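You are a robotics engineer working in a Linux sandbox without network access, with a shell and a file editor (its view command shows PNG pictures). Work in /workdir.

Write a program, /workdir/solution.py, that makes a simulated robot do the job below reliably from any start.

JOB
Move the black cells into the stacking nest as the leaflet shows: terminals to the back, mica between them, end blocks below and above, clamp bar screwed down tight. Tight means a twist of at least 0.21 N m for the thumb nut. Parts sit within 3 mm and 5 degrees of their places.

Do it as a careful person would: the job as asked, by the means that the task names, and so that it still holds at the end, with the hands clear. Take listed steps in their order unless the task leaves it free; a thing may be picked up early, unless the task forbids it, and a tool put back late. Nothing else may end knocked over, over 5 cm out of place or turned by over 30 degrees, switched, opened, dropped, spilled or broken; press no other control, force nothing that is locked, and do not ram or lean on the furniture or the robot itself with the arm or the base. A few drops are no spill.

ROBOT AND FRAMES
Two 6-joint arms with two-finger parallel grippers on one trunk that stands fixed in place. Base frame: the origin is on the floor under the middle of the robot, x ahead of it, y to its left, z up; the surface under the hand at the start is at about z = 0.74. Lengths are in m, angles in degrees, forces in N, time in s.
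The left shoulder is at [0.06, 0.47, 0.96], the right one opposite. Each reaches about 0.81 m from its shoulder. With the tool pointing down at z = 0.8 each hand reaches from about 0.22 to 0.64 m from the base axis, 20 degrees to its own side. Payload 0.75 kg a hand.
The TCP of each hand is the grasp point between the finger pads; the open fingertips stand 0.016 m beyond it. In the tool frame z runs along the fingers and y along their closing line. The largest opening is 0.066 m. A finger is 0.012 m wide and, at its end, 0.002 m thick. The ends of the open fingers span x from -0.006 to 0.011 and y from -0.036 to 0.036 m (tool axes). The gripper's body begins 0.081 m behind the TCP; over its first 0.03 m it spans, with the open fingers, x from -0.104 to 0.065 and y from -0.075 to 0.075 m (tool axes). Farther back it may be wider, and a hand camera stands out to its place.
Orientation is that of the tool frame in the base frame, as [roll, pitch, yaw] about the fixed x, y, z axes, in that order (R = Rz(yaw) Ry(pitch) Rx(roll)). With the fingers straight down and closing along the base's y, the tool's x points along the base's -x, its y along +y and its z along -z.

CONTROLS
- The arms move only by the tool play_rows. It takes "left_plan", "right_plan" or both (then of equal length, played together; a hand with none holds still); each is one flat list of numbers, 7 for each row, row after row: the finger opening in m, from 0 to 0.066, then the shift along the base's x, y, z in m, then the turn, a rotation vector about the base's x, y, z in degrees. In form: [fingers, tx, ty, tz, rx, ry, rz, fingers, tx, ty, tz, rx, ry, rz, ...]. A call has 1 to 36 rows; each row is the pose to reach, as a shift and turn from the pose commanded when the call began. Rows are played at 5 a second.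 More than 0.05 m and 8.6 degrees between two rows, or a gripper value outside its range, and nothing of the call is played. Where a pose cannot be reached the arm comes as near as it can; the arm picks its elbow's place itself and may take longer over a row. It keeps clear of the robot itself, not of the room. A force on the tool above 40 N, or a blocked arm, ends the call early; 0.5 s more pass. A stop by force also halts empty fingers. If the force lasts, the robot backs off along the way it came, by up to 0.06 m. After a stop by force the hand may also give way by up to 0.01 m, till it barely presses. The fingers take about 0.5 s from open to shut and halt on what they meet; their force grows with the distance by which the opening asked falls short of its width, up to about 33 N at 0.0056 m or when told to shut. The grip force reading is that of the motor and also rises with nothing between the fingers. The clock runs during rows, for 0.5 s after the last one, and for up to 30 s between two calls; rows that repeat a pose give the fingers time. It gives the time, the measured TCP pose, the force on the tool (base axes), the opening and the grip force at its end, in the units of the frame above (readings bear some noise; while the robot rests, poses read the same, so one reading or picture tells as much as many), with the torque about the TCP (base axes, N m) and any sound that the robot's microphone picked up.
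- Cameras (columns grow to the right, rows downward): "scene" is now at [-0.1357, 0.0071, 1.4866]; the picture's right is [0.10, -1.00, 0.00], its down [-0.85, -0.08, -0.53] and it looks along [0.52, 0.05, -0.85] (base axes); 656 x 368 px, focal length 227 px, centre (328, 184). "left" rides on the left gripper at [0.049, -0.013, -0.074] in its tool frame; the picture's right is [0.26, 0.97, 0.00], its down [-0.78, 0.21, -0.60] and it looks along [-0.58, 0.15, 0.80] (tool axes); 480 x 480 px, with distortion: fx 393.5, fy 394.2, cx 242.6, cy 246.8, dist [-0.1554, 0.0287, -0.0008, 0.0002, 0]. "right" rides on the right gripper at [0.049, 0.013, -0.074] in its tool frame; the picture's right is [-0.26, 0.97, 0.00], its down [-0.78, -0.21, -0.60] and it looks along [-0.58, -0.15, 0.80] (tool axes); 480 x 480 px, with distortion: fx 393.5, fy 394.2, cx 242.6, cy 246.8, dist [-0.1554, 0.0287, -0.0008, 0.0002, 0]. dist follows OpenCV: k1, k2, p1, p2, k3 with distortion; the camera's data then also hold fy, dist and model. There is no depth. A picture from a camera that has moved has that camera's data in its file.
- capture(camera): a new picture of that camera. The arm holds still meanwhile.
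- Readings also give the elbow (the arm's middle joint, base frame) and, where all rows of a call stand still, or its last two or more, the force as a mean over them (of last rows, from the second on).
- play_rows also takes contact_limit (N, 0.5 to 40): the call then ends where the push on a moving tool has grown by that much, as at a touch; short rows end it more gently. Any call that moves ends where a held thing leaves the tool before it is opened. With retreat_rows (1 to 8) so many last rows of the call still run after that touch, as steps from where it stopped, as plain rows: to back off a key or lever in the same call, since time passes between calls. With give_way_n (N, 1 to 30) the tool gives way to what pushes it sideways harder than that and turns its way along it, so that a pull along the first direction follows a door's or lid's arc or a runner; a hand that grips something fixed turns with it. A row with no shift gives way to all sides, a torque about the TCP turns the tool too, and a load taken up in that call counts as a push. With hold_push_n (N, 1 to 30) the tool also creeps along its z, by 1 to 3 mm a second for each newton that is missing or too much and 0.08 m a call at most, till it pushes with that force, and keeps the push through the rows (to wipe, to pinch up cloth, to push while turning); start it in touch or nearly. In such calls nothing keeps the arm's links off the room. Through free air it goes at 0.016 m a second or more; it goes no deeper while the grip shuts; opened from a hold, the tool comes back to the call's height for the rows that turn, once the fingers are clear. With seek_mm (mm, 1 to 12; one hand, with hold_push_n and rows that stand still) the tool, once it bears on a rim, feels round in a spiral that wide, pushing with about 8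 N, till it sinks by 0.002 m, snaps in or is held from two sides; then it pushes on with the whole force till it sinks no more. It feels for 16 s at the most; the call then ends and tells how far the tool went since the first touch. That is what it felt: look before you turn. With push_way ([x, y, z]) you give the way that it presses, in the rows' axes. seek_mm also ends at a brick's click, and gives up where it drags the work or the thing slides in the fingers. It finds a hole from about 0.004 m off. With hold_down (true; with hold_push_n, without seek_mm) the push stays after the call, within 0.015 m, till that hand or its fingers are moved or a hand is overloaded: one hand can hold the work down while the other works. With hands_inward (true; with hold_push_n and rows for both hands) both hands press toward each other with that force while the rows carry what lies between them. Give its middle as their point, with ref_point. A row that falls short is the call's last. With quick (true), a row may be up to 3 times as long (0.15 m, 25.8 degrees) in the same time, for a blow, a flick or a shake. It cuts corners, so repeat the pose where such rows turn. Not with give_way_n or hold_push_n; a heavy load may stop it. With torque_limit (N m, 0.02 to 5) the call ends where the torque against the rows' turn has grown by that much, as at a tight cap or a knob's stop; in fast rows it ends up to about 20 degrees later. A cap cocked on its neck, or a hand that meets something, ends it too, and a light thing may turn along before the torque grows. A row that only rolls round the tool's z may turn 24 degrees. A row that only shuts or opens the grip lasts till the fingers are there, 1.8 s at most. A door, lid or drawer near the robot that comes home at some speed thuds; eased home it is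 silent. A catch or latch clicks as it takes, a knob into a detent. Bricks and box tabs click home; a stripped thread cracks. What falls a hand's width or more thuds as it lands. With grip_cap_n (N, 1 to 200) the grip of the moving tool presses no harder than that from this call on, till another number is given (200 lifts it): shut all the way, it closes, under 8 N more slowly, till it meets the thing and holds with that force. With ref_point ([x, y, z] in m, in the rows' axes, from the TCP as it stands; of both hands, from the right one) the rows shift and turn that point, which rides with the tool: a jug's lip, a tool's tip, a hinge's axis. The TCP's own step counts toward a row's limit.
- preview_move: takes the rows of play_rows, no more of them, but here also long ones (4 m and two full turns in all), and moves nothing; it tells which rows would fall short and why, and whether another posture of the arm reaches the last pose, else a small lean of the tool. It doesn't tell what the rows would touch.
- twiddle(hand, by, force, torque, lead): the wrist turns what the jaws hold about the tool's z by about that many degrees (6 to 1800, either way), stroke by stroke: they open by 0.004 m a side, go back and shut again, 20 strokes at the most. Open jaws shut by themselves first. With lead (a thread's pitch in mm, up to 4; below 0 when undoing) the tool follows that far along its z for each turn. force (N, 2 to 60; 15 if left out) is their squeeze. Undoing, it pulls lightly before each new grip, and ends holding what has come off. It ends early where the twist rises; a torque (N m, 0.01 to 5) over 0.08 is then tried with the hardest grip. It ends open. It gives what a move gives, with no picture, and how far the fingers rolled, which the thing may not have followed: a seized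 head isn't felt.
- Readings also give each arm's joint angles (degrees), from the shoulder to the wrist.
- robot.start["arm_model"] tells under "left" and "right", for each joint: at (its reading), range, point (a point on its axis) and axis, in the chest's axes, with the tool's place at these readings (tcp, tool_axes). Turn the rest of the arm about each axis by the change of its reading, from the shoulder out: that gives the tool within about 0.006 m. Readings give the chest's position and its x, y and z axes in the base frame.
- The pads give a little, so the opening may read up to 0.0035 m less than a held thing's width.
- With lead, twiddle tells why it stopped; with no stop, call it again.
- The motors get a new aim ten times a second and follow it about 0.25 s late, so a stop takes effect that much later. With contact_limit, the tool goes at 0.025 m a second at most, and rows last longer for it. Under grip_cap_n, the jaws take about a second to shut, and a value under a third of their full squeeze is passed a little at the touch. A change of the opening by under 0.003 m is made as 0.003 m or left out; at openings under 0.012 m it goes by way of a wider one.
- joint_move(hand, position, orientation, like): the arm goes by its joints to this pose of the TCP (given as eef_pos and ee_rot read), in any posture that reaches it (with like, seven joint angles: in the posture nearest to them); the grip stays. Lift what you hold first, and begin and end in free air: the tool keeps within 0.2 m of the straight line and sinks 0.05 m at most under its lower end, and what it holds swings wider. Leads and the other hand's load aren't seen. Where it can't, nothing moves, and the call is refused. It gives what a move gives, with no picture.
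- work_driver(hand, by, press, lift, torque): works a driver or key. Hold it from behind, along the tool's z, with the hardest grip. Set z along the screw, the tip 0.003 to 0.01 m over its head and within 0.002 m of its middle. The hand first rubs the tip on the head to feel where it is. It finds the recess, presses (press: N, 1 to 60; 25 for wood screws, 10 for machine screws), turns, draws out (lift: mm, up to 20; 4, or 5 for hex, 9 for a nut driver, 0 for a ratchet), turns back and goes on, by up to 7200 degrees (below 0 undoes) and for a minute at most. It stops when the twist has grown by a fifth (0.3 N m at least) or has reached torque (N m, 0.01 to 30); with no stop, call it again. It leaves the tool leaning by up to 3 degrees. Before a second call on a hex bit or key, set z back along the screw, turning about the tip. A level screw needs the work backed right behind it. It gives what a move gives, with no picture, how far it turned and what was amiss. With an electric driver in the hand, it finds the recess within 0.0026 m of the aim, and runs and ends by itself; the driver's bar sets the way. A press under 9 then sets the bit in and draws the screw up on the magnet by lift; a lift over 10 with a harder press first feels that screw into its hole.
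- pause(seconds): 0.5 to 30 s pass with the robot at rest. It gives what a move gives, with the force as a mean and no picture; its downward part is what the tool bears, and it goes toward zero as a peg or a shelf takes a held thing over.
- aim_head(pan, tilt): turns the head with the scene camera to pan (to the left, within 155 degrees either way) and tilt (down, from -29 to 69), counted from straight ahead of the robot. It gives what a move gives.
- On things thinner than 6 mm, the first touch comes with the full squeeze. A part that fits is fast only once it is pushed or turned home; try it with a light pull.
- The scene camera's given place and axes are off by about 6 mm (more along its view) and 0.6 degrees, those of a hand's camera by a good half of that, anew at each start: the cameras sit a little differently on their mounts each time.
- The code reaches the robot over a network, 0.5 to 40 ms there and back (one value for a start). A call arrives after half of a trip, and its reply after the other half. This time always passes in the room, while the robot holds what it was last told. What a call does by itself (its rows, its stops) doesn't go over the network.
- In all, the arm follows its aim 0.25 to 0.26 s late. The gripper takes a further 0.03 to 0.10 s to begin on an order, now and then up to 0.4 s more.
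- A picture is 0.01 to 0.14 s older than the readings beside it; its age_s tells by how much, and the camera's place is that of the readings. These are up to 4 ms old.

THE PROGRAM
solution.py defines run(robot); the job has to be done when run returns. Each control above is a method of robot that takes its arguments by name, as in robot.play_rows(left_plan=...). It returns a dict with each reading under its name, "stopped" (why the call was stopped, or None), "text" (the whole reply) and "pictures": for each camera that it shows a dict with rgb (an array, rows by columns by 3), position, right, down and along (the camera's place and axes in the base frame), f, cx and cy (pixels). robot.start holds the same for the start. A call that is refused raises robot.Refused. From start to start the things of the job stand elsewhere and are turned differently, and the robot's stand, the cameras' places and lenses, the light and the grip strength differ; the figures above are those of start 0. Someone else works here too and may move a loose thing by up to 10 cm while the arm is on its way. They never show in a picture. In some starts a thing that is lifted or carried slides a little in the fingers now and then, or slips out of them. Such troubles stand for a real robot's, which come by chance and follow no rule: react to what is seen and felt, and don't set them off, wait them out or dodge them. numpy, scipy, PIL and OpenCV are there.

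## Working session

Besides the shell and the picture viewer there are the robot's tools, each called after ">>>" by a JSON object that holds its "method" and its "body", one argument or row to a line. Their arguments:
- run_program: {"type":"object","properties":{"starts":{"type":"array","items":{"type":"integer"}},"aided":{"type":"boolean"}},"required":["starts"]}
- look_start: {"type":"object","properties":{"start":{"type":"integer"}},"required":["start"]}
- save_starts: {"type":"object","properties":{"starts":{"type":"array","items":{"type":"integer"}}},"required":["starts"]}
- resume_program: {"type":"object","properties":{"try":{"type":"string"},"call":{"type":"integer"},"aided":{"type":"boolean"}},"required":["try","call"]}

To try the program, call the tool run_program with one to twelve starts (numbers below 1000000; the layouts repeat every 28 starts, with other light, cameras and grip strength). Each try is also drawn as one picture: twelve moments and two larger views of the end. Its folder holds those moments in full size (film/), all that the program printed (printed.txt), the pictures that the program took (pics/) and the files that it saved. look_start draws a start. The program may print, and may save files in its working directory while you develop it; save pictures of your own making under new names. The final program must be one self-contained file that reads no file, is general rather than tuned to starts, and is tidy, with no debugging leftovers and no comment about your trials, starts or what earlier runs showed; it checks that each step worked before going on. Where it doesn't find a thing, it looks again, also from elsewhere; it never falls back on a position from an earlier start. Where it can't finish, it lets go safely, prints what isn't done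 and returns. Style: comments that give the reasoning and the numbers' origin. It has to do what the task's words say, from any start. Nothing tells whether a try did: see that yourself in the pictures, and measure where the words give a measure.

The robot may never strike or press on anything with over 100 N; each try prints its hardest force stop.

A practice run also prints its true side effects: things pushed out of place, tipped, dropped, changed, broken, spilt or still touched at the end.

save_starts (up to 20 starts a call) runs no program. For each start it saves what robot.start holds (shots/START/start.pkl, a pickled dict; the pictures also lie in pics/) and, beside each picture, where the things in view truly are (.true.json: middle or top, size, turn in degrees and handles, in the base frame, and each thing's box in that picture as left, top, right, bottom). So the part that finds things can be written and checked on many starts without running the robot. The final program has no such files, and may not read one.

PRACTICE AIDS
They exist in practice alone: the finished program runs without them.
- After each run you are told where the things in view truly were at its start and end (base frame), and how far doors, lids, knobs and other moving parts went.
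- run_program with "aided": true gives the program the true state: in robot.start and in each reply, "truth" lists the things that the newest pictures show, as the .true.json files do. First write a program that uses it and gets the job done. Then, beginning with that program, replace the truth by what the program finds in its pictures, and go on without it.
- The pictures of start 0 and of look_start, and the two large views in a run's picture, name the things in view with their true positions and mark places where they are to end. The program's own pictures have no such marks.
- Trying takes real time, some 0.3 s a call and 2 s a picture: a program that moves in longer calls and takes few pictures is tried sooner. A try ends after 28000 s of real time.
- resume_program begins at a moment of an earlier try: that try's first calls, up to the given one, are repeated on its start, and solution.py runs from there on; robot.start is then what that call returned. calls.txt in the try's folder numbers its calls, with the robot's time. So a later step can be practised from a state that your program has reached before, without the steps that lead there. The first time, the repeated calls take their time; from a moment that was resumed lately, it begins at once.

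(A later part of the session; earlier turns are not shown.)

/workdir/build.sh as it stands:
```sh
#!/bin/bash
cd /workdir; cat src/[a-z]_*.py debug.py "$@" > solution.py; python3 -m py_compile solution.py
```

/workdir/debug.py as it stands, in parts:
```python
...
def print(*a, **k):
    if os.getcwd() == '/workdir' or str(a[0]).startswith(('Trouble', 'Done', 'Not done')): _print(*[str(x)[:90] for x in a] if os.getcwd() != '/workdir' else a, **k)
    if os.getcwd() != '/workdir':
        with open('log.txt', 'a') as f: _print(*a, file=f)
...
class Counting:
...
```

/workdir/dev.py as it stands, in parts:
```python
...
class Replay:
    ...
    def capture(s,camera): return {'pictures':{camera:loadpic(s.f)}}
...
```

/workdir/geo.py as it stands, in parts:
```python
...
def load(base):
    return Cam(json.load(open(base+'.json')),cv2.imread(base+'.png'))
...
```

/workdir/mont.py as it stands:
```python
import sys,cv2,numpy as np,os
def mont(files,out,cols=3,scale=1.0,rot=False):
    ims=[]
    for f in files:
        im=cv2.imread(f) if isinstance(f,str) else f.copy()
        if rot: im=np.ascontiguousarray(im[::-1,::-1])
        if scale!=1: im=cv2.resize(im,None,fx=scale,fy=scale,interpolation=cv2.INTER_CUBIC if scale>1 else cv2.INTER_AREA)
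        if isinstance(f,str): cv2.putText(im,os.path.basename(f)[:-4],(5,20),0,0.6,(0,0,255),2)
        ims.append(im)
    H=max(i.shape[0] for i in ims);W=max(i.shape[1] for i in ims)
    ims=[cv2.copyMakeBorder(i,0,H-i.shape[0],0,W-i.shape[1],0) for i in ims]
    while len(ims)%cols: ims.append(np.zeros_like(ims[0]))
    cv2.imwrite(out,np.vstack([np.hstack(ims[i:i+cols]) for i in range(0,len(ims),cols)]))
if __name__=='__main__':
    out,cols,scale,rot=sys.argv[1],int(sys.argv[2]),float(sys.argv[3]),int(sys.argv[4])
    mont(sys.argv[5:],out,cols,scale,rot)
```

```bash
cd /workdir && cat src/e_arm.py; cat dev.py; cat debug.py
```

```text
# ---------------------------------------------------------------------------
# An arm: where it truly is, and how to bring it somewhere in spite of friction.
# ---------------------------------------------------------------------------
class Trouble(Exception):
    """A step didn't work out."""


class Arm:
    # The true angles (degrees) and the shoulder's place (m) differ from the readings by a part
    # that lasts through a start and one that changes with posture and load: their spreads.
    LASTING = np.r_[1.0, 1.5, 2.0, 3.0, 3.0, 4.0, 12 * MM, 12 * MM, 8 * MM]
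    CHANGING = np.r_[0.15, 0.3, 0.4, 0.7, 0.7, 0.7, np.full(3, 1 * MM)]
    STILL = np.array([0.04, 0.12, 0.2, 0.15, 0.2, 0.15])    # a joint this near to its goal is left alone

    def __init__(self, robot, name):
        self.robot, self.name = robot, name
        self.side = 1 if name == "left" else -1
        self.shoulder = np.array([0.06, 0.47 * self.side, 0.96])
        self.error = np.zeros(18)
        self.doubt = np.diag(np.r_[self.LASTING, self.CHANGING] ** 2)
        # Friction and weight keep each joint off its aim: in row 0 when it has turned backward,
        # in row 1 when forward. These are learnt: slowly for all postures, quickly for the present one.
        self.usual_lag = np.array([[0.15, 0.45, 0.75, 0.15, 0.15, 0.2], [-0.15, 0.1, 0.0, -0.2, -0.2, -0.1]])
        self.local_lag = np.zeros((2, 6))
        self.note(robot.start)
        # The camera's place on the tool as it is given and as it is measured, and how well that measurement fitted.
        self.told_mount = inv(self.read) @ Picture(robot.start["pictures"][name]).T
        self.mount, self.mount_fit, self.pictures = self.told_mount, 0.6, 1
        self.anchor(np.full(6, -1))
        self.q_looked, self.asked = self.q, self.opening
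        self.held, self.parked = None, False

    def note(self, reply):
        self.reply = reply
        self.read = pose(reply[self.name + "_eef_pos"],
                         Rotation.from_euler("xyz", reply[self.name + "_ee_rot"], degrees=True).as_matrix())
        self.q = backward(self.shoulder, self.read)[0]
        self.opening = reply[self.name + "_opening"]
        self.borne = reply[self.name + "_contact_force"][2]     # how hard something holds the tool up

    def note_picture(self, picture):
        """Take the readings from the camera's given pose, as the arm creeps on a little after a call's reply.

        The camera's given place on the tool is a mean, because each pair of readings bears some noise."""
        self.pictures += 1
        step = between(self.told_mount, inv(self.read) @ picture.T)
        self.told_mount = nudged(self.told_mount, step / min(self.pictures, 20))
        self.read = picture.T @ inv(self.told_mount)
        self.q = backward(self.shoulder, self.read)[0]

    def links(self, q, error=None):
        error = self.error[:9] + self.error[9:] if error is None else error
        return forward(self.shoulder + error[6:], q + error[:6])

    @property
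    def tool(self):
        """The tool's true pose, as well as it is known."""
        return self.links(self.q)[0][0]

    def angles(self, T, straightest=0.0):
        """The readings at which the tool truly is at these poses."""
        error = self.error[:9] + self.error[9:]
        return backward(self.shoulder + error[6:], T, straightest + error[2]) - error[:6]

    def expect(self):
        """The covariance of the tool's true pose before a new picture, and its slopes by the errors."""
        kept = 0.985 * np.exp(-np.linalg.norm(self.q - self.q_looked) / 100)
        keep = np.r_[np.ones(9), np.full(9, kept)]
        self.error, self.q_looked = self.error * keep, self.q
        self.doubt = self.doubt * np.outer(keep, keep) + np.diag(np.r_[np.zeros(9), (1 - kept ** 2) * self.CHANGING ** 2])
        error, here = self.error[:9] + self.error[9:], self.tool
        slopes = np.array([between(here, self.links(self.q, error + 1e-3 * d)[0][0]) / 1e-3 for d in np.eye(9)]).T
        slopes = np.c_[slopes, slopes]
        return slopes @ self.doubt @ slopes.T, slopes

    def learn(self, view, slopes):
        """Correct the errors by the tool's pose as a picture gave it (a Kalman step)."""
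        gain = self.doubt @ slopes.T @ np.linalg.inv(view.doubt)
        for _ in range(2):
            self.error = self.error + gain @ between(self.tool, view.tool)
        self.doubt = self.doubt - gain @ (view.doubt - view.doubt_left) @ gain.T

    def lengths(self, path, mm, degrees):
        """How many rows of that length the steps between rows of angles take."""
        tools = forward(self.shoulder, path)[0]
        steps = np.array([between(a, b) for a, b in zip(tools, tools[1:])]) / spread(mm, degrees)
        return np.maximum(np.linalg.norm(steps.reshape(-1, 2, 3), axis=2).max(1), abs(np.diff(path, axis=0)).max(1) / degrees)

    def play(self, aims, opening, **options):
        """Play rows of aimed angles, split where they are near the robot's limits. Returns why it stopped, or None."""
        path = np.vstack([self.aim, aims])
        lengths = self.lengths(path, 45, 8) / (3 if options.get("quick") else 1)
        aims = np.vstack([np.linspace(a, b, int(length) + 2)[1:] for a, b, length in zip(path, aims, lengths)])
        for some in np.array_split(aims, (len(aims) - 1) // 36 + 1):
            start = forward(self.shoulder, self.aim)[0][0]
            rows = [np.r_[np.clip(opening, 0, 0.066), between(start, T) / spread(1000, 1)] for T in forward(self.shoulder, some)[0]]
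            self.note(self.robot.play_rows(**{self.name + "_plan": np.ravel(rows).tolist()}, **options))
            self.aim, self.asked, self.parked = some[-1], opening, False
            if self.reply["stopped"]:
                return self.reply["stopped"]
        return None

    def lag(self, q, way):
        """Each joint's lag at these angles, after turning backward (0), forward (1) or in an unknown way (-1)."""
        tool = forward(self.shoulder, q * (0, 1, 1, 1, 1, 1))[0][0]
        load = np.sin(np.radians(q[1])) + 0.62 * np.sin(np.radians(q[1] + q[2])) + 0.2 * tool[0, 2]
        lags = self.usual_lag + self.local_lag
        lags[:, 1] += np.array([1.25, 0.3]) * load      # the shoulder's friction grows with the arm's leverage
        return np.where(way < 0, lags.mean(0), lags[way, np.arange(6)])

    def follow(self, path, opening=None, pace=1.0, free=True, **options):
        """Go through these rows of angles, easing in and out. free: nothing is expected to hold the tool back."""
        path = np.vstack([self.q, np.clip(path, LOWEST, HIGHEST)])
        done = np.r_[0, np.cumsum(self.lengths(path, 25 * pace, 7 * pace) + 1e-6)]
        count = int(np.ceil(done[-1] + min(2, done[-1])))
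        speed = np.minimum(np.minimum(np.arange(count) + 1, count - np.arange(count)), 3)
        goals = np.array([np.interp(np.cumsum(speed) / speed.sum() * done[-1], done, joint) for joint in path.T]).T
        self.local_lag *= np.exp(-(abs(np.diff(path, axis=0)).sum(0) / 5) ** 2)
        aims, aim, at, way = [], self.aim, self.q, np.full(6, -1)
        for goal in goals:
            moves = (abs(goal - at) > self.STILL) | ((way >= 0) & ((goal > at) == way))
            way = np.where(moves, goal > at, way)
            aim, at = np.where(moves, goal - self.lag(goal, way), aim), np.where(moves, goal, at)
            aims.append(aim)
        aims = np.maximum(aims + aims[-1:], LOWEST - 1)
        stopped = self.play(aims, self.asked if opening is None else opening, **options)
        if not stopped and abs(self.q - goals[-1]).max() > 12:
            stopped = "it fell short"
        LOG.append(dict(arm=self.name, goal=goals[-1], aim=self.aim, q=self.q, way=way, start=path[0], free=free, stopped=stopped, t=self.reply['t'], held=self.held and self.held.kind, force=self.reply[self.name+'_contact_force']))  # DEV
        if stopped:
            say('STOP', force(self))  # DEV
            self.anchor(way)
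        elif free or self.borne < 6:
            moved = np.flatnonzero(way >= 0)
            surprise = np.clip(self.q - self.aim - self.lag(self.q, way), -1, 1)[moved]
            self.usual_lag[way[moved], moved] += 0.2 * surprise * free
            self.local_lag[way[moved], moved] += 0.5 * surprise
        return stopped

    def anchor(self, way):
        """At the start and after a stop the robot's aim isn't known; a move by joints to the very spot sets it.

        High over the bench that move also turns the wrist back, should the robot have flipped it."""
        self.aim = np.clip(self.q - self.lag(self.q, way), LOWEST, HIGHEST)
        T = forward(self.shoulder, self.aim)[0][0]
        like = list(self.reply[self.name + "_joint angles"])
        if T[2, 3] > BENCH_Z + 0.22:
            like = like[:4] + self.aim[3:].tolist()
        try:
            self.note(self.robot.joint_move(hand=self.name, position=T[:3, 3].tolist(), like=like,
                                            orientation=Rotation.from_matrix(T[:3, :3]).as_euler("xyz", degrees=True).tolist()))
        except self.robot.Refused:      # then the aim is about where the arm stopped
            self.aim = self.q

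    def line(self, goal, start=None):
        """Rows of angles along the straight way to a true pose; where that is out of reach, the tool falls short."""
        start = self.tool if start is None else start
        step = between(start, goal)
        count = int(np.abs(step / spread(8, 3)).max()) + 1
        return self.angles([nudged(start, step * (i + 1) / count) for i in range(count)], LOWEST[2] + 1)

    def move(self, goal, **options):
        return self.follow(self.line(goal), **options)

    def settle(self, goal, within, **options):
        """Move, up to three times, until the tool is within these bounds of a true pose. Returns why it stopped, or None."""
        for _ in range(3):
            stopped = (abs(between(self.tool, goal)) > within).any() and self.move(goal, **options)
            if stopped:
                return stopped
        return None

    def fingers(self, opening, rows=2):
        if self.play(np.array([self.aim] * rows), opening):
            self.anchor(np.full(6, -1))
import pickle,json,sys,time,glob
for _f in sorted(glob.glob('/workdir/src/[a-z]_*.py'))+['/workdir/debug.py']: exec(compile(open(_f).read(),_f,'exec'))
from mont import mont
def toolpose(r,h): return pose(r[h+'_eef_pos'],Rotation.from_euler('xyz',r[h+'_ee_rot'],degrees=True).as_matrix())
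class Fake:
    Refused=KeyError
    def joint_move(s,**k): raise KeyError
    def __init__(s,n): s.start=pickle.load(open(f'/workdir/shots/{n}/start.pkl','rb'))
def truths(n):
    TT={}
    for c in('scene','left','right'):
        for t in json.load(open(f'/workdir/shots/{n}/pics/000_{c}.true.json'))['things']: TT[tuple(t['centre'])]=t
    return list(TT.values())
def truebench(n):
    B=Bench(Fake(n)); TT=truths(n)
    c=np.array([t['centre'] for t in TT if t['name']=='black cell']).mean(0)
    B.T=shift(round(c[0]+0.007,2),round(c[1]-0.2935,2),0.74)
    B.parts=[Part(KIND[t['name']],truthpose(t),spread([2,2,1],[1,1,2])) for t in TT]
    for p,t in zip(B.parts,TT):
        if t['tilt']>1: p.T=B.resting(p,p.T)
    return B
def loadpic(f):
    d=json.load(open(f[:-4]+'.json')); d['rgb']=cv2.imread(f)[:,:,::-1]; return d
class Replay:
    calls=0; start={}
    def __init__(s,f): s.f=f
    def capture(s,camera): return {'pictures':{camera:loadpic(s.f)}}
def relook(run,n):
    run=glob.glob(f'/workdir/runs/{run}*')[0]; before=pickle.load(open(run+'/log.pkl','rb'))[2]
    k=[b[0] for b in before].index(n); _,st,a,f,unsure,cal=before[k]
    pics=[p for p in sorted(glob.glob(run+'/pics/*.png'),key=lambda p:int(os.path.basename(p).split('_')[0])) if 'scene' not in p and '/000_' not in p]
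    pics=pics[len(pics)-len(before):]
    B=restore(Replay(pics[k]),st); B.arms[a].mount_fit=0.6 if cal else 1.0; return B,B.look(B.arms[a],None if f is None else B.parts[f],unsure)


# ---- development aids (not part of the final program) ----
import pickle, time, os
np.set_printoptions(linewidth=200, suppress=True, precision=1)
LOG, SHOTS, SLID, RESUME, VERBOSE = [], [], [], None, False
def STOP(B): return max(a.reply['t'] for a in B.arms) > 3600
KIND = {'black cell': 'cell', 'mica strip': 'mica', 'end block': 'block', 'clamp bar': 'bar', 'thumb nut': 'nut'}
def truthpose(t):
    T = pose(t['centre']) @ turn('z', t['yaw'] + 90)
    if t['name'] == 'black cell': T = T @ shift(x=-0.002)
    if t['name'] == 'mica strip': T[2, 3] += 0.0005
    return T
def overlay(v, sc=1.0, gamma=0.7):
    im = (255 * (np.clip(v.picture.rgb[:, :, ::-1], 0, 255) / 255) ** gamma).astype(np.uint8)
    im = cv2.resize(im, None, fx=sc, fy=sc, interpolation=cv2.INTER_CUBIC)
    m = v.outlines(step=5.0)
    if len(m['uv']):
        tg, sure = v.find_edges(m, 3); ok = (np.linalg.norm(tg - m['uv'], axis=1) < 1.5) & (sure > 0.15)
        for p, o in zip((m['uv'] + .5) * sc - .5, ok): cv2.circle(im, (int(p[0] * 16), int(p[1] * 16)), 14, (255, 0, 0) if o else (255, 0, 255), -1, cv2.LINE_AA, 4)
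    return np.ascontiguousarray(im[::-1, ::-1]) if v.picture.size[0] == v.picture.size[1] else im
def u(step): return step / spread(1, 1)
def rel(B, T): return u(between(np.eye(4), inv(B.T) @ T))[:3].tolist().__class__(np.r_[(inv(B.T) @ T)[:3, 3] * 1000, Rotation.from_matrix((inv(B.T) @ T)[:3, :3]).as_euler('xyz', degrees=True)].round(1).tolist())
def describe(T, tool):
    G = inv(T) @ tool; a = Rotation.from_matrix(G[:3, :3] @ np.array([[0, 1, 0], [1, 0, 0], [0, 0, -1.]])).as_euler('xyz', degrees=True); tip = apply(G, TIP) * 1000
    return f'lean{-a[0]:.1f} tilt{a[1]:.1f} yaw{a[2]:.1f} x{tip[0]:.1f} al{tip[1]:.1f} d{tip[2]:.1f}'
def force(arm): return f"F{arm.reply[arm.name + '_contact_force']} T{arm.reply[arm.name + '_torque']} {arm.reply['stopped'] or ''}"
_print = print
def print(*a, **k):
    if os.getcwd() == '/workdir' or str(a[0]).startswith(('Trouble', 'Done', 'Not done')): _print(*[str(x)[:90] for x in a] if os.getcwd() != '/workdir' else a, **k)
    if os.getcwd() != '/workdir':
        with open('log.txt', 'a') as f: _print(*a, file=f)
def say(*a): print('   ', *a, flush=True)
def debug_view(bench, arm, view, f):
    n = len(SHOTS); SHOTS.append(dict(arm=arm and arm.name, tool=view.tool, expected=view.expected, mount=view.mount, doubt=view.doubt, calls=getattr(bench.robot, 'calls', 0),
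                                      things=[(t.T, t.expected, t.sd, t.rides, t.seen, t.matched) for t in view.things]))
    fx = view.things[-1]
    print(f"  look{n} c{getattr(bench.robot, 'calls', 0)} {arm.name if arm else 'scene'} fix {fx.matched}/{fx.seen} d={u(between(view.expected, view.tool))}", *([f"| {f.matched}/{f.seen} d={u(between(f.expected, f.T))}"] if f else []))
    if os.getcwd() == '/workdir': return
    im = overlay(view); cv2.putText(im, str(n), (5, 25), 0, 0.8, (0, 0, 255), 2)
    cv2.imwrite(f'v{n:03d}.jpg', im, [cv2.IMWRITE_JPEG_QUALITY, 85])
def dump():
    pickle.dump((LOG, SHOTS, BEFORE), open('log.pkl', 'wb'))
class Counting:
    def __init__(s, robot): s.robot, s.calls, s.start, s.Refused = robot, 0, robot.start, robot.Refused; s.truth = []
    def __getattr__(s, name):
        if name.startswith('__'): raise AttributeError(name)
        def call(**kw):
            s.calls += 1; r = getattr(s.robot, name)(**kw); s.last = r
            if name == 'capture' and 'truth' in r:
                TT = r['truth']; TT = TT['things'] if isinstance(TT, dict) else TT
                s.truth = [t for t in s.truth if t['centre'] not in [o['centre'] for o in TT]] + TT
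            if 'sound' in r or 'heard' in r: print('  SOUND', r.get('sound'), r.get('heard'))
            return r
        return call
def state(B):
    strip = lambda o: {k: v for k, v in vars(o).items() if k not in ('robot', 'reply', 'held')}
    return pickle.dumps(dict(T=B.T, back=(B.backdrop.T, B.backdrop.half), calls=B.robot.calls, arms=[strip(a) for a in B.arms], held=[B.parts.index(a.held) if a.held else None for a in B.arms], parts=[vars(p) for p in B.parts]))
BEFORE = []
def debug_before(B, arm, focus, unsure, calibrate): BEFORE.append((len(SHOTS), state(B), B.arms.index(arm), focus and B.parts.index(focus), unsure, calibrate))
def checkpoint(B, tag):
    c = B.robot.calls
    open(f'ck{c}.pkl', 'wb').write(state(B)); dump()
    print(f'CHECKPOINT {tag} call {c} t={B.arms[0].reply.get("t")},{B.arms[1].reply.get("t")} cpu={time.process_time():.0f}', flush=True)
def restore(robot, path):
    d = pickle.loads(open(path, 'rb').read() if isinstance(path, str) else path); B = Bench.__new__(Bench); B.robot = robot; B.T = d['T']; B.backdrop = Boxes(*d['back']); robot.calls = d['calls']; robot.last = robot.start
    B.parts, B.arms, B.searches = [], [], 0
    for v in d['parts']: p = Part.__new__(Part); p.tried = []; vars(p).update(v); B.parts.append(p)
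    for v, h in zip(d['arms'], d['held']):
        a = Arm.__new__(Arm); a.mount_fit = 1.0; a.pictures = 2; vars(a).update(v); a.robot = robot; a.held = None if h is None else B.parts[h]; B.arms.append(a)
        if a.name + '_eef_pos' in robot.start: a.note(robot.start)
    return B
def setup(robot):
    B = Bench(robot); TT = robot.start['truth']; TT = TT['things'] if isinstance(TT, dict) else TT
    c = np.array([t['centre'] for t in TT if t['name'] == 'black cell']).mean(0)
    B.T = shift(round(c[0] + 0.007, 2), round(c[1] - 0.2935, 2), 0.74)
    B.parts = [Part(KIND[t['name']], truthpose(t), ROUGHLY) for t in TT]
    for p, t in zip(B.parts, TT):
        if t['tilt'] > 1: p.T = B.resting(p, p.T)
    return B
```

```bash
cd /workdir && python3 mont.py tmp/m1.png 4 0.7 1 $(for n in 064 069 072 076 080 085 088 101 106 110 115 119 124 127 129 133; do echo runs/051_start225/pics/${n}_right.png; done) && python3 - <<'EOF'
exec(open('dev.py').read())
for n in (69,72,76,80,85,88,101,106,110,115,119,124,127):
    d=json.load(open(f'runs/051_start225/pics/{n:03d}_right.json')); print(n,d['position'],d['along'])
EOF
sed -n 60,112p runs/051_start225/calls.txt | tr '\n' ';'
```

```text
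69 [0.377, -0.2299, 0.8395] [0.1635, 0.8934, -0.4185]
72 [0.5099, -0.0561, 0.953] [0.1806, 0.9631, -0.1996]
76 [0.5132, -0.054, 0.963] [0.1927, 0.9745, -0.1154]
80 [0.5149, -0.0532, 0.9576] [0.1869, 0.9695, -0.1586]
85 [0.5138, -0.0505, 0.9599] [0.1877, 0.9713, -0.1461]
88 [0.5134, -0.0479, 0.9103] [0.2022, 0.9556, -0.2145]
101 [0.5114, -0.0418, 0.8618] [0.2232, 0.9129, -0.3417]
106 [0.5112, -0.0423, 0.8757] [0.2259, 0.9164, -0.3304]
110 [0.5103, -0.0433, 0.905] [0.2318, 0.9135, -0.3343]
115 [0.5093, -0.0443, 0.9049] [0.2383, 0.9151, -0.3251]
119 [0.5083, -0.0468, 0.9202] [0.2494, 0.9125, -0.3243]
124 [0.5065, -0.0445, 0.9557] [0.2632, 0.9245, -0.2758]
127 [0.3798, -0.2177, 0.8577] [0.1621, 0.7493, -0.6421]
60 148.2 s play_rows;61 149.2 s play_rows;62 150.1 s play_rows;63 150.1 s capture;64 152.6 s play_rows;65 153.5 s play_rows;66 154.4 s play_rows;67 154.4 s capture;68 157.5 s play_rows;69 158.7 s play_rows;70 158.7 s capture;71 162.5 s play_rows;72 164.4 s play_rows;73 165.5 s play_rows;74 167.0 s play_rows;75 168.6 s play_rows;76 170.2 s play_rows;77 171.0 s joint_move;78 172.6 s play_rows;79 173.4 s joint_move;80 175.1 s play_rows;81 175.1 s capture;82 179.4 s play_rows;83 180.2 s joint_move;84 181.9 s play_rows;85 181.9 s capture;86 187.0 s play_rows;87 187.8 s joint_move;88 189.5 s play_rows;89 189.5 s capture;90 195.1 s play_rows;91 195.9 s joint_move;92 197.6 s play_rows;93 197.6 s capture;94 202.0 s play_rows;95 202.7 s joint_move;96 204.5 s play_rows;97 204.5 s capture;98 208.8 s play_rows;99 209.6 s joint_move;100 211.3 s play_rows;101 211.3 s capture;102 221.2 s play_rows;103 221.2 s capture;104 222.7 s play_rows;105 222.7 s capture;106 224.4 s play_rows;107 225.8 s play_rows;108 226.9 s play_rows;109 226.9 s capture;110 228.6 s play_rows;111 233.3 s play_rows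;112 233.3 s capture;
```

View /workdir/tmp/m1.png

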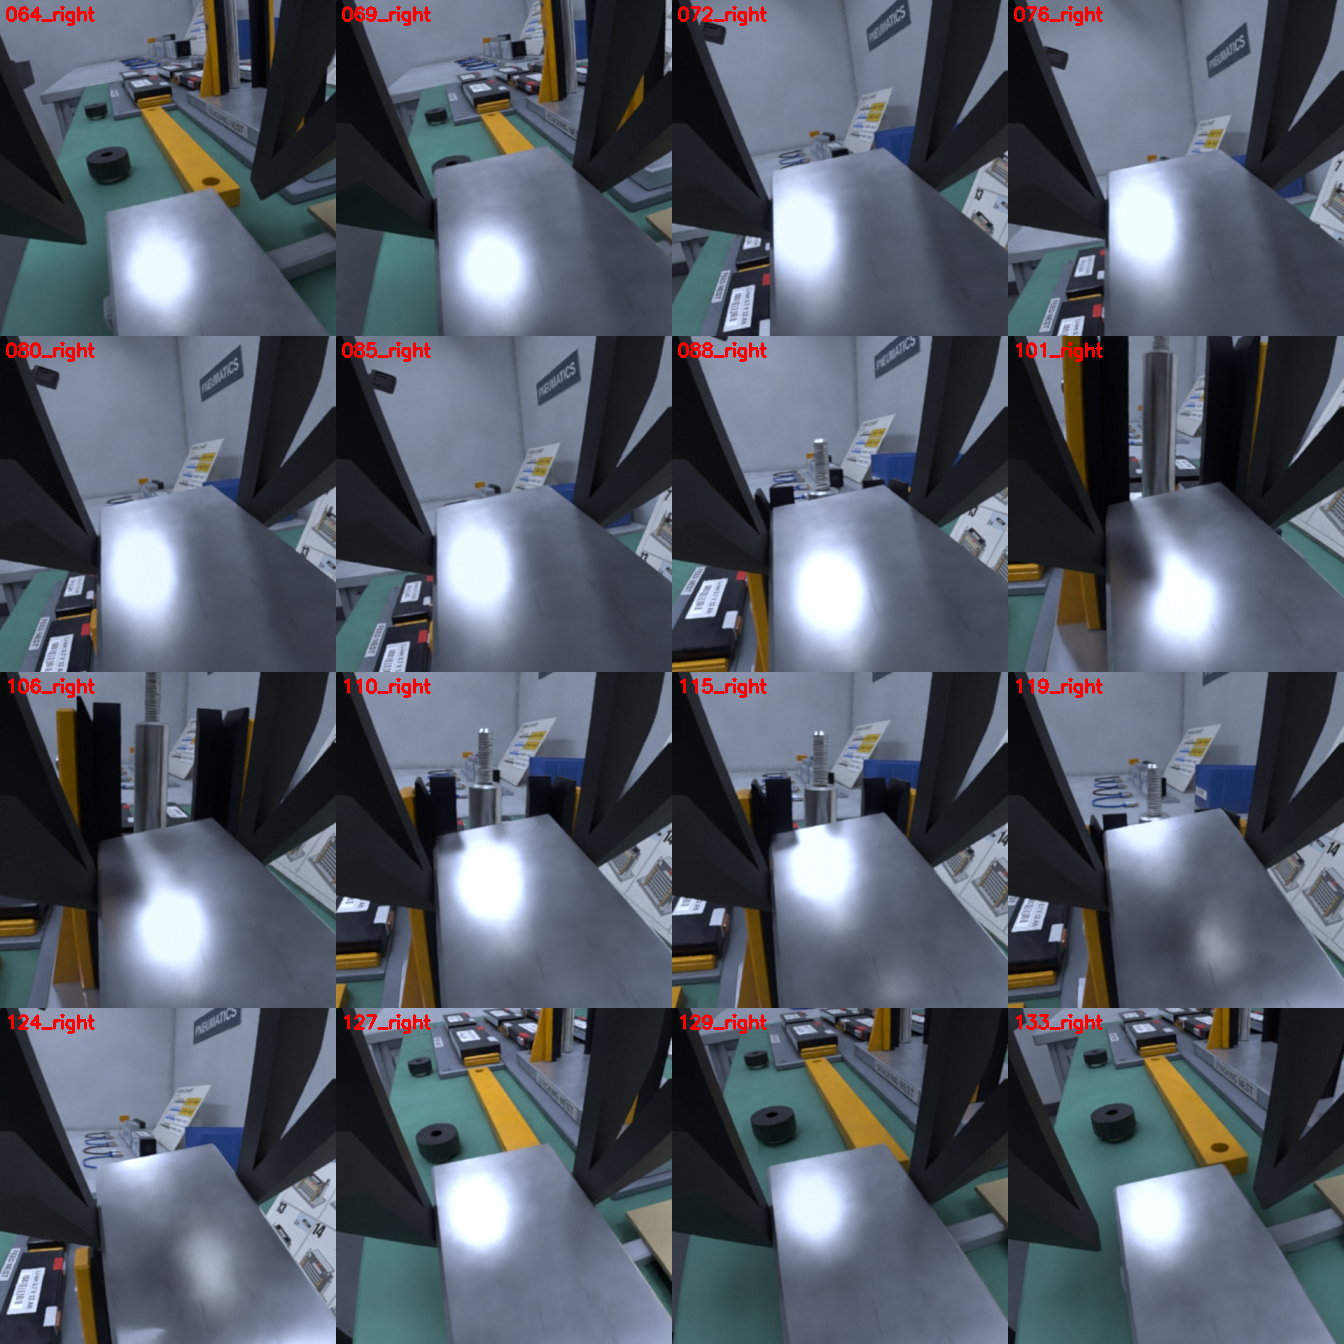

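```bash
cd /workdir && cat > ex40.py <<'EOF'
def STOP(B): return any(p.placed for p in B.parts) or max(a.reply['t'] for a in B.arms) > 330
EOF
./build.sh ex40.py
```

```text
(no output)
```

>>> {"method": "resume_program", "body": {
  "try": "051_start225",
  "call": 0
}}

```text
refused: call: 1 to 875 in that try
```

```bash
cd /workdir && cat > ex40.py <<'EOF'
def STOP(B): return any(p.placed for p in B.parts) or max(a.reply['t'] for a in B.arms) > 330
_ci = Counting.__init__
def _init(s, robot):
    _ci(s, robot); s.start = dict(robot.start)
    s.start['pictures'] = {n: robot.capture(camera=n)['pictures'][n] for n in ('left', 'right')}; s.calls = 3
Counting.__init__ = _init
EOF
./build.sh ex40.py
```

```text
(no output)
```

>>> {"method": "resume_program", "body": {
  "try": "051_start225",
  "call": 1
}}

```text
start 225: the program ran to its end; ended at 425 s after 214 calls; force stops 0; side effects: none; picture: runs/052_start225/film.png
truly, at the start (base frame, m): end block middle [0.377, -0.215, 0.756], turned -94.0 degrees; black cell middle [0.435, 0.207, 0.763], turned -90.0 degrees; mica strip middle [0.382, -0.388, 0.751], turned -87.0 degrees; black cell middle [0.521, 0.207, 0.763], turned 90.0 degrees; mica strip middle [0.478, -0.215, 0.751], turned -92.0 degrees; black cell middle [0.615, 0.207, 0.763], turned -90.0 degrees; mica strip middle [0.465, -0.385, 0.751], turned -98.0 degrees; black cell middle [0.435, 0.38, 0.763], turned -90.0 degrees; mica strip middle [0.559, -0.217, 0.751], turned -88.0 degrees; black cell middle [0.525, 0.38, 0.763], turned -90.0 degrees; mica strip middle [0.593, -0.387, 0.751], turned -98.0 degrees; black cell middle [0.611, 0.38, 0.763], turned 90.0 degrees; end block middle [0.637, -0.216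, 0.756], turned -90.0 degrees; clamp bar middle [0.423, 0.0, 0.746], turned -90.0 degrees; thumb nut middle [0.367, -0.039, 0.749], turned 15.0 degrees; thumb nut middle [0.355, 0.158, 0.749], turned 130.0 degrees
truly, at the end (base frame, m): end block middle [0.39, -0.196, 0.756], turned 90.0 degrees; black cell middle [0.435, 0.207, 0.763], turned -90.0 degrees; mica strip middle [0.382, -0.388, 0.751], turned -87.0 degrees; black cell middle [0.521, 0.207, 0.763], turned 90.0 degrees; mica strip middle [0.478, -0.215, 0.751], turned -92.0 degrees; black cell middle [0.615, 0.207, 0.763], turned -90.0 degrees; mica strip middle [0.465, -0.385, 0.751], turned -98.0 degrees; black cell middle [0.435, 0.38, 0.763], turned -90.0 degrees; mica strip middle [0.559, -0.217, 0.751], turned -88.0 degrees; black cell middle [0.525, 0.38, 0.763], turned -90.0 degrees; mica strip middle [0.593, -0.387, 0.751], turned -98.0 degrees; black cell middle [0.611, 0.38, 0.763], turned 90.0 degrees; end block middle [0.637, -0.216, 0.756], turned -90.0 degrees; clamp bar middle [0.423, 0.0, 0.746], turned -90.0 degrees; thumb nut middle [0.367, -0.039, 0.749], turned 15.0 degrees; thumb nut middle [0.355, 0.158, 0.749], turned 130.0 degrees
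Trouble: the block didn't get to its seat
Trouble: the block didn't get to its seat
Not done: the nuts aren't both tight. A cell isn't in place. A mica isn't in place. A bloc
```

```bash
cd /workdir && cp tmp/final_051.py solution.py && grep -v "candidate\|  fit \|head " runs/052_start225/log.txt | cut -c1-190 | sed -n 1,110p
```

```text
  look0 c9 scene fix 429/526 d=[-0.2  1.1 -1.2 -0.1 -0.1 -0. ]
  look1 c11 right fix 321/373 d=[ 3.1  9.6 -1.9 -0.2 -2.6  2.8]
  look2 c14 left fix 265/319 d=[ 2.8  0.8 -1.7 -0.  -3.   2.4]
  look3 c16 left fix 143/161 d=[ 0.5  0.2 -1.   0.  -0.3 -0.1] | 127/128 d=[12.2  0.6 -0.3  0.1  1.9  2.8]
  look4 c18 left fix 549/654 d=[-0.2  0.2  0.   0.2  0.2  0. ] | 19/26 d=[ 4.2 -1.   0.  -0.2  0.   0.1]
  look5 c21 right fix 444/506 d=[ 1.1  0.3 -0.7 -0.1  0.2  0. ] | 30/30 d=[ 5.2 -0.1  0.1  0.1 -0.1 -0.1]
  look6 c23 right fix 117/129 d=[-0.3 -0.3  1.  -0.1 -0.3  0.1] | 92/92 d=[ 3.1 -0.3 -0.9 -0.   0.8 -0.8]
    missing []
CHECKPOINT 0 call 23 t=43.7,53.1 cpu=12
  look7 c25 right fix 331/368 d=[ 0.4 -0.7  1.9  0.2  0.2 -0.3] | 105/106 d=[ 0.2  1.8  0.4 -1.1  0.2  0.1]
    take block right lean30.0 tilt0.0 yaw0.0 x0.0 al-48.0 d-4.0 off [ 0.1  2.9 32.8  0.3  0.3  0.2]
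  look8 c27 right fix 293/327 d=[ 0.2 -0.3 -0.2 -0.   0.  -0. ] | 120/120 d=[ 0.   0.1 -0.1  0.3 -0.1 -0. ]
    take block right lean30.0 tilt0.0 yaw0.0 x-0.0 al-48.0 d-4.0 off [ 0.4  0.6 20.2  0.3  0.2  0.1]
    at grip [ 0.7  0.2  0.1  0.  -0.  -0.2] touch False F[-2.7, -2.0, 0.6] T[0.04, 0.1, 0.09] 
    opening 0.0514 33.1
  look9 c31 right fix 285/297 d=[-0.1  0.  -0.   0.   0.1  0. ] | 119/124 d=[-1.   0.3  0.2  0.  -0.4  0.5]
    held lean29.5 tilt0.2 yaw0.4 x0.1 al-47.8 d-4.5 at [-149.8, -213.2, 50.7, 0.5, 0.4, 175.4] 0.0514
    to seat 8.6 [ -4.  16. -10.   8. 180.] fall 16
  look10 c33 right fix 36/36 d=[-0.4 -0.1 -1.2 -0.  -0.1  0.3] | 50/74 d=[-5.8 -0.3  3.   1.4  0.7  0.6]
    held lean38.3 tilt-0.7 yaw1.4 x1.3 al-41.5 d-5.2 at [-13.5, -2.7, 155.3, -2.5, -0.3, 178.6] 0.0514
    to seat 13.8 [  0.  12.   0.  12. 180.] fall 49
    lay block [-140.0, -195.0, 16.0, -0.0, 0.0, -0.0] [11.5]
  look11 c36 right fix 42/51 d=[-1.4  0.9  2.2  0.   0.7 -0.1] | 109/111 d=[ 1.5  0.4 -4.3 -0.7  4.1 -0.3]
    held lean42.4 tilt-0.4 yaw0.6 x0.4 al-45.8 d-4.3 at [-142.0, -189.4, 48.6, 4.3, 0.4, 0.6] 0.0514
  look12 c38 right fix 22/45 d=[ 0.  -0.7 -0.9 -0.1 -0.   0. ] | 106/110 d=[ 0.  0. -0. -0. -0.  0.]
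    held lean42.4 tilt-0.4 yaw0.6 x0.4 al-45.9 d-4.4 at [-138.8, -195.9, 25.5, -0.2, -0.1, 0.2] 0.0514
      lower [ 0.6  0.7  1.4 -0.   0.1  0.1] F[-3.5, -4.2, 3.1] T[0.11, 0.12, 0.08] 
    laid [-139.5, -194.3, 17.4, -0.0, 0.1, 0.1] F[-3.5, -4.2, 3.1] T[0.11, 0.12, 0.08] 
  look13 c42 right fix 46/70 d=[ 0.3  0.4 -0.  -0.  -0.   0.1] | 82/82 d=[0.8 1.9 0.7 0.5 0.2 0.2]
    rests [-138.6, -192.4, 16.7, 0.5, 0.2, 0.3] 0.94
  look14 c46 right fix 343/370 d=[ 1.2  0.2 -0.1  0.2  0.1 -0.2] | 93/96 d=[ 1.8  2.2 -0.5 -0.6  0.  -0.3]
    take block right lean30.0 tilt0.0 yaw180.0 x0.0 al48.0 d-4.0 off [ 0.5  5.4 30.6  0.9  0.4  0. ]
  look15 c50 right fix 319/346 d=[ 0.  -0.3 -0.2 -0.  -0.   0. ] | 99/101 d=[ 0.1  0.1 -0.1  0.2 -0.  -0. ]
    take block right lean30.0 tilt0.0 yaw180.0 x-0.0 al48.0 d-4.0 off [ 0.4  0.9 20.3  0.3  0.3  0.2]
    at grip [ 1.3  0.4  0.4  0.1 -0.1 -0.1] touch False F[-1.8, -0.5, 1.0] T[-0.01, 0.11, 0.11] 
    opening 0.0514 33.3
  look16 c54 right fix 226/235 d=[-0.1  0.3 -0.1  0.1 -0.  -0.1] | 117/134 d=[-0.6  0.4  0.4  0.1 -0.6  0.7]
    held lean29.6 tilt0.3 yaw-179.4 x-0.1 al48.0 d-4.1 at [-135.2, -189.4, 49.0, -0.1, -0.3, -0.4] 0.0514
    to seat 8.6 [ -4.  16. -10.   8.   0.] fall 16
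  look17 c56 right fix 44/46 d=[-0.3  0.2 -1.1 -0.1 -0.1  0.1] | 57/84 d=[-0.9 -0.6  4.4  0.2 -1.9  1. ]
    held lean45.7 tilt0.6 yaw-179.2 x-1.2 al44.1 d-3.2 at [-13.9, -7.7, 150.6, -6.4, 2.6, -1.2] 0.0514
    to seat inf [0. 0. 0. 0. 0.] fall 0
    lay block [-140.0, -195.0, 16.0, 0.0, 0.0, 180.0] [11.4]
  look18 c59 right fix 27/53 d=[-0.5 -0.7  1.4  0.1  0.5 -0.1] | 100/101 d=[ 0.5  0.2 -1.8 -0.4  0.9 -0.7]
    held lean46.6 tilt0.3 yaw-179.9 x-0.4 al45.8 d-3.4 at [-141.4, -194.6, 45.5, -1.0, -0.9, -179.6] 0.0514
      lower [-0.4  0.3  1.1  0.   0.6  0. ] F[-4.2, -4.4, 3.9] T[0.11, 0.22, -0.02] 
    laid [-140.5, -194.7, 17.1, -0.0, -0.6, -180.0] F[-4.2, -4.4, 3.9] T[0.11, 0.22, -0.02] 
  look19 c63 right fix 47/77 d=[ 0.1 -0.7 -0.8 -0.2  0.   0. ] | 72/72 d=[0.6 0.3 0.4 0.4 0.4 0.2]
    rests [-139.9, -194.4, 16.4, -0.4, -0.4, -179.8] 0.94
  look20 c67 right fix 79/115 d=[-0.   1.5  0.8  0.  -0.1 -0.2] | 97/100 d=[-0.1  3.1  0.6  0.9  0.5 -0.1]
    take block right lean39.0 tilt0.0 yaw180.0 x-0.0 al54.0 d-4.0 off [ 1.3  1.8 31.2  0.5  0.3  0.2]
  look21 c71 right fix 86/116 d=[-0.2  0.3  0.2 -0.   0.   0. ] | 107/108 d=[-0.  -0.3  0.4  0.  -0.   0. ]
    take block right lean39.0 tilt0.0 yaw180.0 x-0.0 al54.0 d-4.0 off [ 0.4  0.3 19.8  0.2  0.4  0.3]
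    at grip [-0.2 -2.2 -1.  -0.2 -0.  -0.1] touch False F[-2.2, -2.3, 0.8] T[-0.08, 0.06, -0.05] 
    opening 0.0514 33.0
  look22 c75 right fix 36/44 d=[ 0.1  0.   0.4 -0.   0.  -0. ] | 101/102 d=[ 0.8 -0.4 -0.6 -0.  -0.4 -0.3]
    held lean38.7 tilt-0.1 yaw179.8 x-0.2 al56.8 d-5.9 at [-140.3, -191.9, 50.0, -0.1, -0.8, -179.8] 0.0514
    to seat inf [0. 0. 0. 0. 0.] fall 0
    lay block [-140.0, -195.0, 16.0, 0.0, 0.0, 0.0] [11.4]
  look23 c78 right fix 192/200 d=[ 0.2 -0.2 -1.   0.1  0.1 -0.2] | 88/112 d=[ 0.  -0.   0.1 -0.  -0.   0. ]
    held lean38.6 tilt-0.1 yaw179.8 x-0.2 al56.7 d-5.9 at [-141.3, -199.2, 42.6, -0.4, 0.4, -0.0] 0.0514
  look24 c80 right fix 198/204 d=[ 0.1  0.2 -0.2  0.1  0.  -0. ] | 113/117 d=[-0.  -0.  -0.  -0.  -0.   0.1]
    held lean38.6 tilt-0.0 yaw179.8 x-0.2 al56.7 d-5.9 at [-139.4, -195.7, 27.3, -0.2, 0.2, -0.1] 0.0514
      lower [ 0.3 -0.2 -0.8 -0.2  0.1  0. ] F[-3.1, -2.1, -0.1] T[0.17, 0.08, 0.11] 
    laid [-139.7, -195.3, 15.4, -0.2, 0.1, 0.0] F[-3.1, -2.1, -0.1] T[0.17, 0.08, 0.11] 
  look25 c84 right fix 270/280 d=[ 0.3  0.1  0.3 -0.  -0.1  0. ] | 90/92 d=[ 0.1 -0.4 -1.3 -0.2 -0.  -0. ]
    rests [-139.6, -195.7, 14.7, -0.2, -0.0, -0.0] 0.93
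  look26 c88 right fix 71/119 d=[-0.1  1.   1.4 -0.1 -0.1 -0.1] | 98/100 d=[-1.  -2.4  0.6  0.6  0.2  0.2]
    take block right lean39.0 tilt0.0 yaw-0.0 x0.0 al-54.0 d-4.0 off [ 1.6  3.7 32.4  0.8  0.4  0.2]
  look27 c90 right fix 78/123 d=[-0.2  0.1 -0.1  0.   0.  -0. ] | 102/104 d=[-0.  -0.1  0.2  0.1 -0.1  0. ]
    take block right lean39.0 tilt0.0 yaw-0.0 x0.0 al-54.0 d-4.0 off [ 0.2  0.7 19.3  0.2  0.1  0.5]
    at grip [-0.7 -0.8  0.4 -0.2 -0.1 -0.2] touch False F[-0.8, 0.0, 4.9] T[-0.11, -0.04, -0.07] 
    opening 0.0518 32.8
  look28 c94 right fix 29/41 d=[ 0.3 -0.6  0.6 -0.  -0.  -0. ] | 100/101 d=[ 4.4  1.2 -0.   0.8 -3.   1.2]
    held lean36.7 tilt0.1 yaw1.4 x0.2 al-55.1 d-4.2 at [-143.1, -201.5, 46.5, -2.7, 0.5, -1.0] 0.0516
    to seat inf [0. 0. 0. 0. 0.] fall 0
    lay block [-140.0, -195.0, 16.0, -0.0, 0.0, 0.0] [11.4]
  look29 c97 right fix 33/49 d=[-0.2  0.2  0.1  0.1  0.   0. ] | 114/114 d=[ 0.  -0.  -0.  -0.1 -0.  -0. ]
    held lean36.7 tilt0.2 yaw1.4 x0.2 al-55.1 d-4.2 at [-139.4, -194.5, 45.6, 0.5, -0.1, -0.1] 0.0516
      lower [-0.5 -0.2  1.   0.2  0.3  0.3] F[-4.4, -4.6, 4.8] T[-0.09, 0.15, 0.01] 
    laid [-140.8, -195.2, 17.2, 0.2, 0.3, 0.3] F[-4.4, -4.6, 4.8] T[-0.09, 0.15, 0.01] 
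  look30 c101 right fix 83/115 d=[ 0.   0.6 -0.3  0.   0.   0.1] | 108/110 d=[0.5 0.4 0.7 0.4 0.3 0. ]
    rests [-140.3, -194.8, 16.7, 0.4, 0.3, 0.3] 0.94
Trouble: the block didn't get to its seat
  look31 c106 scene fix 429/522 d=[ 0.6  1.3 -1.9 -0.1 -0.2 -0. ]
  look32 c108 left fix 180/202 d=[ 1.3  0.2 -0.2 -0.  -0.2 -0.1] | 131/133 d=[ 0.5 -0.2 -0.5  0.3  1.3 -0.1]
  look33 c110 left fix 439/500 d=[ 0.2  0.2  0.3  0.   0.1 -0. ] | 131/134 d=[-0.  -0.8 -0.1 -0.1  1.1 -0.8]
  look34 c112 left fix 542/671 d=[-0.5 -0.1  0.4  0.   0.1  0.1] | 25/27 d=[ 0.1 -1.2 -0.4 -7.5 -0.5  1.1]
  look35 c115 right fix 451/518 d=[ 0.1  0.4 -1.7 -0.1 -0.4 -0.2] | 26/26 d=[-0.4  0.7  0.1  0.  -0.1 -0.1]
  look36 c117 right fix 138/195 d=[ 0.9  0.4  1.   0.1 -0.4  0. ] | 79/83 d=[ 0.4  1.6 -1.1  0.2  2.7 -0.1]
  look37 c119 right fix 152/174 d=[ 0.7 -0.2 -0.1 -0.1 -0.2 -0. ] | 92/92 d=[-0.5 -0.1 -0.6  0.4  0.9 -0.6]
    missing []
CHECKPOINT 0 call 119 t=243.9,255.6 cpu=66
  look38 c121 right fix 58/76 d=[-0.7 -0.6  0.9 -0.1  0.2 -0.1] | 151/154 d=[ 0.2  0.  -0.2  1.  -0.1 -0. ]
    take block right lean3.0 tilt0.0 yaw0.0 x0.0 al0.0 d-4.0 off [ 0.8  2.9 31.2  1.4  1.4  0. ]
  look39 c125 right fix 60/92 d=[-0.1 -0.8 -0.5 -0.1  0.1 -0. ] | 159/166 d=[ 0.  -0.8 -0.3 -0.2  0.1 -0. ]
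    take block right lean3.0 tilt0.0 yaw0.0 x-0.0 al-0.0 d-4.0 off [ 1.8  0.5 19.   0.1  0.3  0. ]
  look40 c129 right fix 59/94 d=[ 0.   0.1 -0.2 -0.   0.  -0. ] | 154/164 d=[-0.1 -0.3 -0.1  0.1  0.1  0. ]
    take block right lean3.0 tilt0.0 yaw0.0 x-0.0 al0.0 d-4.0 off [ 1.8  0.8 20.1  0.   0.4  0.2]
  look41 c132 right fix 58/88 d=[ 0.1 -0.1  0.1 -0.  -0.   0. ] | 158/166 d=[-0.  -0.1 -0.1  0.   0.1 -0. ]
    take block right lean3.0 tilt0.0 yaw0.0 x-0.0 al0.0 d-4.0 off [ 0.4  0.8 19.   0.2  0.1  0.3]
    at grip [ 0.1 -0.7  0.2 -0.   0.2 -0.1] touch False F[1.7, 1.3, 2.0] T[-0.09, 0.06, 0.05] 
    opening 0.0516 32.7
  look42 c136 right fix 30/38 d=[-0.3 -0.  -0.2 -0.   0.1 -0. ] | 178/184 d=[-0.   0.   0.1 -0.4 -0.3 -0.2]
    held lean2.7 tilt0.4 yaw-0.2 x-0.0 al-0.9 d-3.8 at [-141.0, -198.0, 49.0, 0.2, 0.4, 0.2] 0.0516
    to seat inf [0. 0. 0. 0. 0.] fall 0
    lay block [-140.0, -195.0, 16.0, 0.0, 0.0, 0.0] [11.4]
  look43 c139 right fix 32/44 d=[ 0.2  0.   0.1 -0.  -0.   0. ] | 161/178 d=[ 0.   0.   0.1  0.  -0.1  0. ]
    held lean2.7 tilt0.4 yaw-0.2 x-0.0 al-0.9 d-3.7 at [-139.9, -195.6, 44.1, -0.2, 0.1, -0.2] 0.0516
      lower [-1.2 -2.1 -0.1 -0.1  0.2  0. ] F[0.5, 0.7, 2.6] T[0.04, -0.02, 0.0] 
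```

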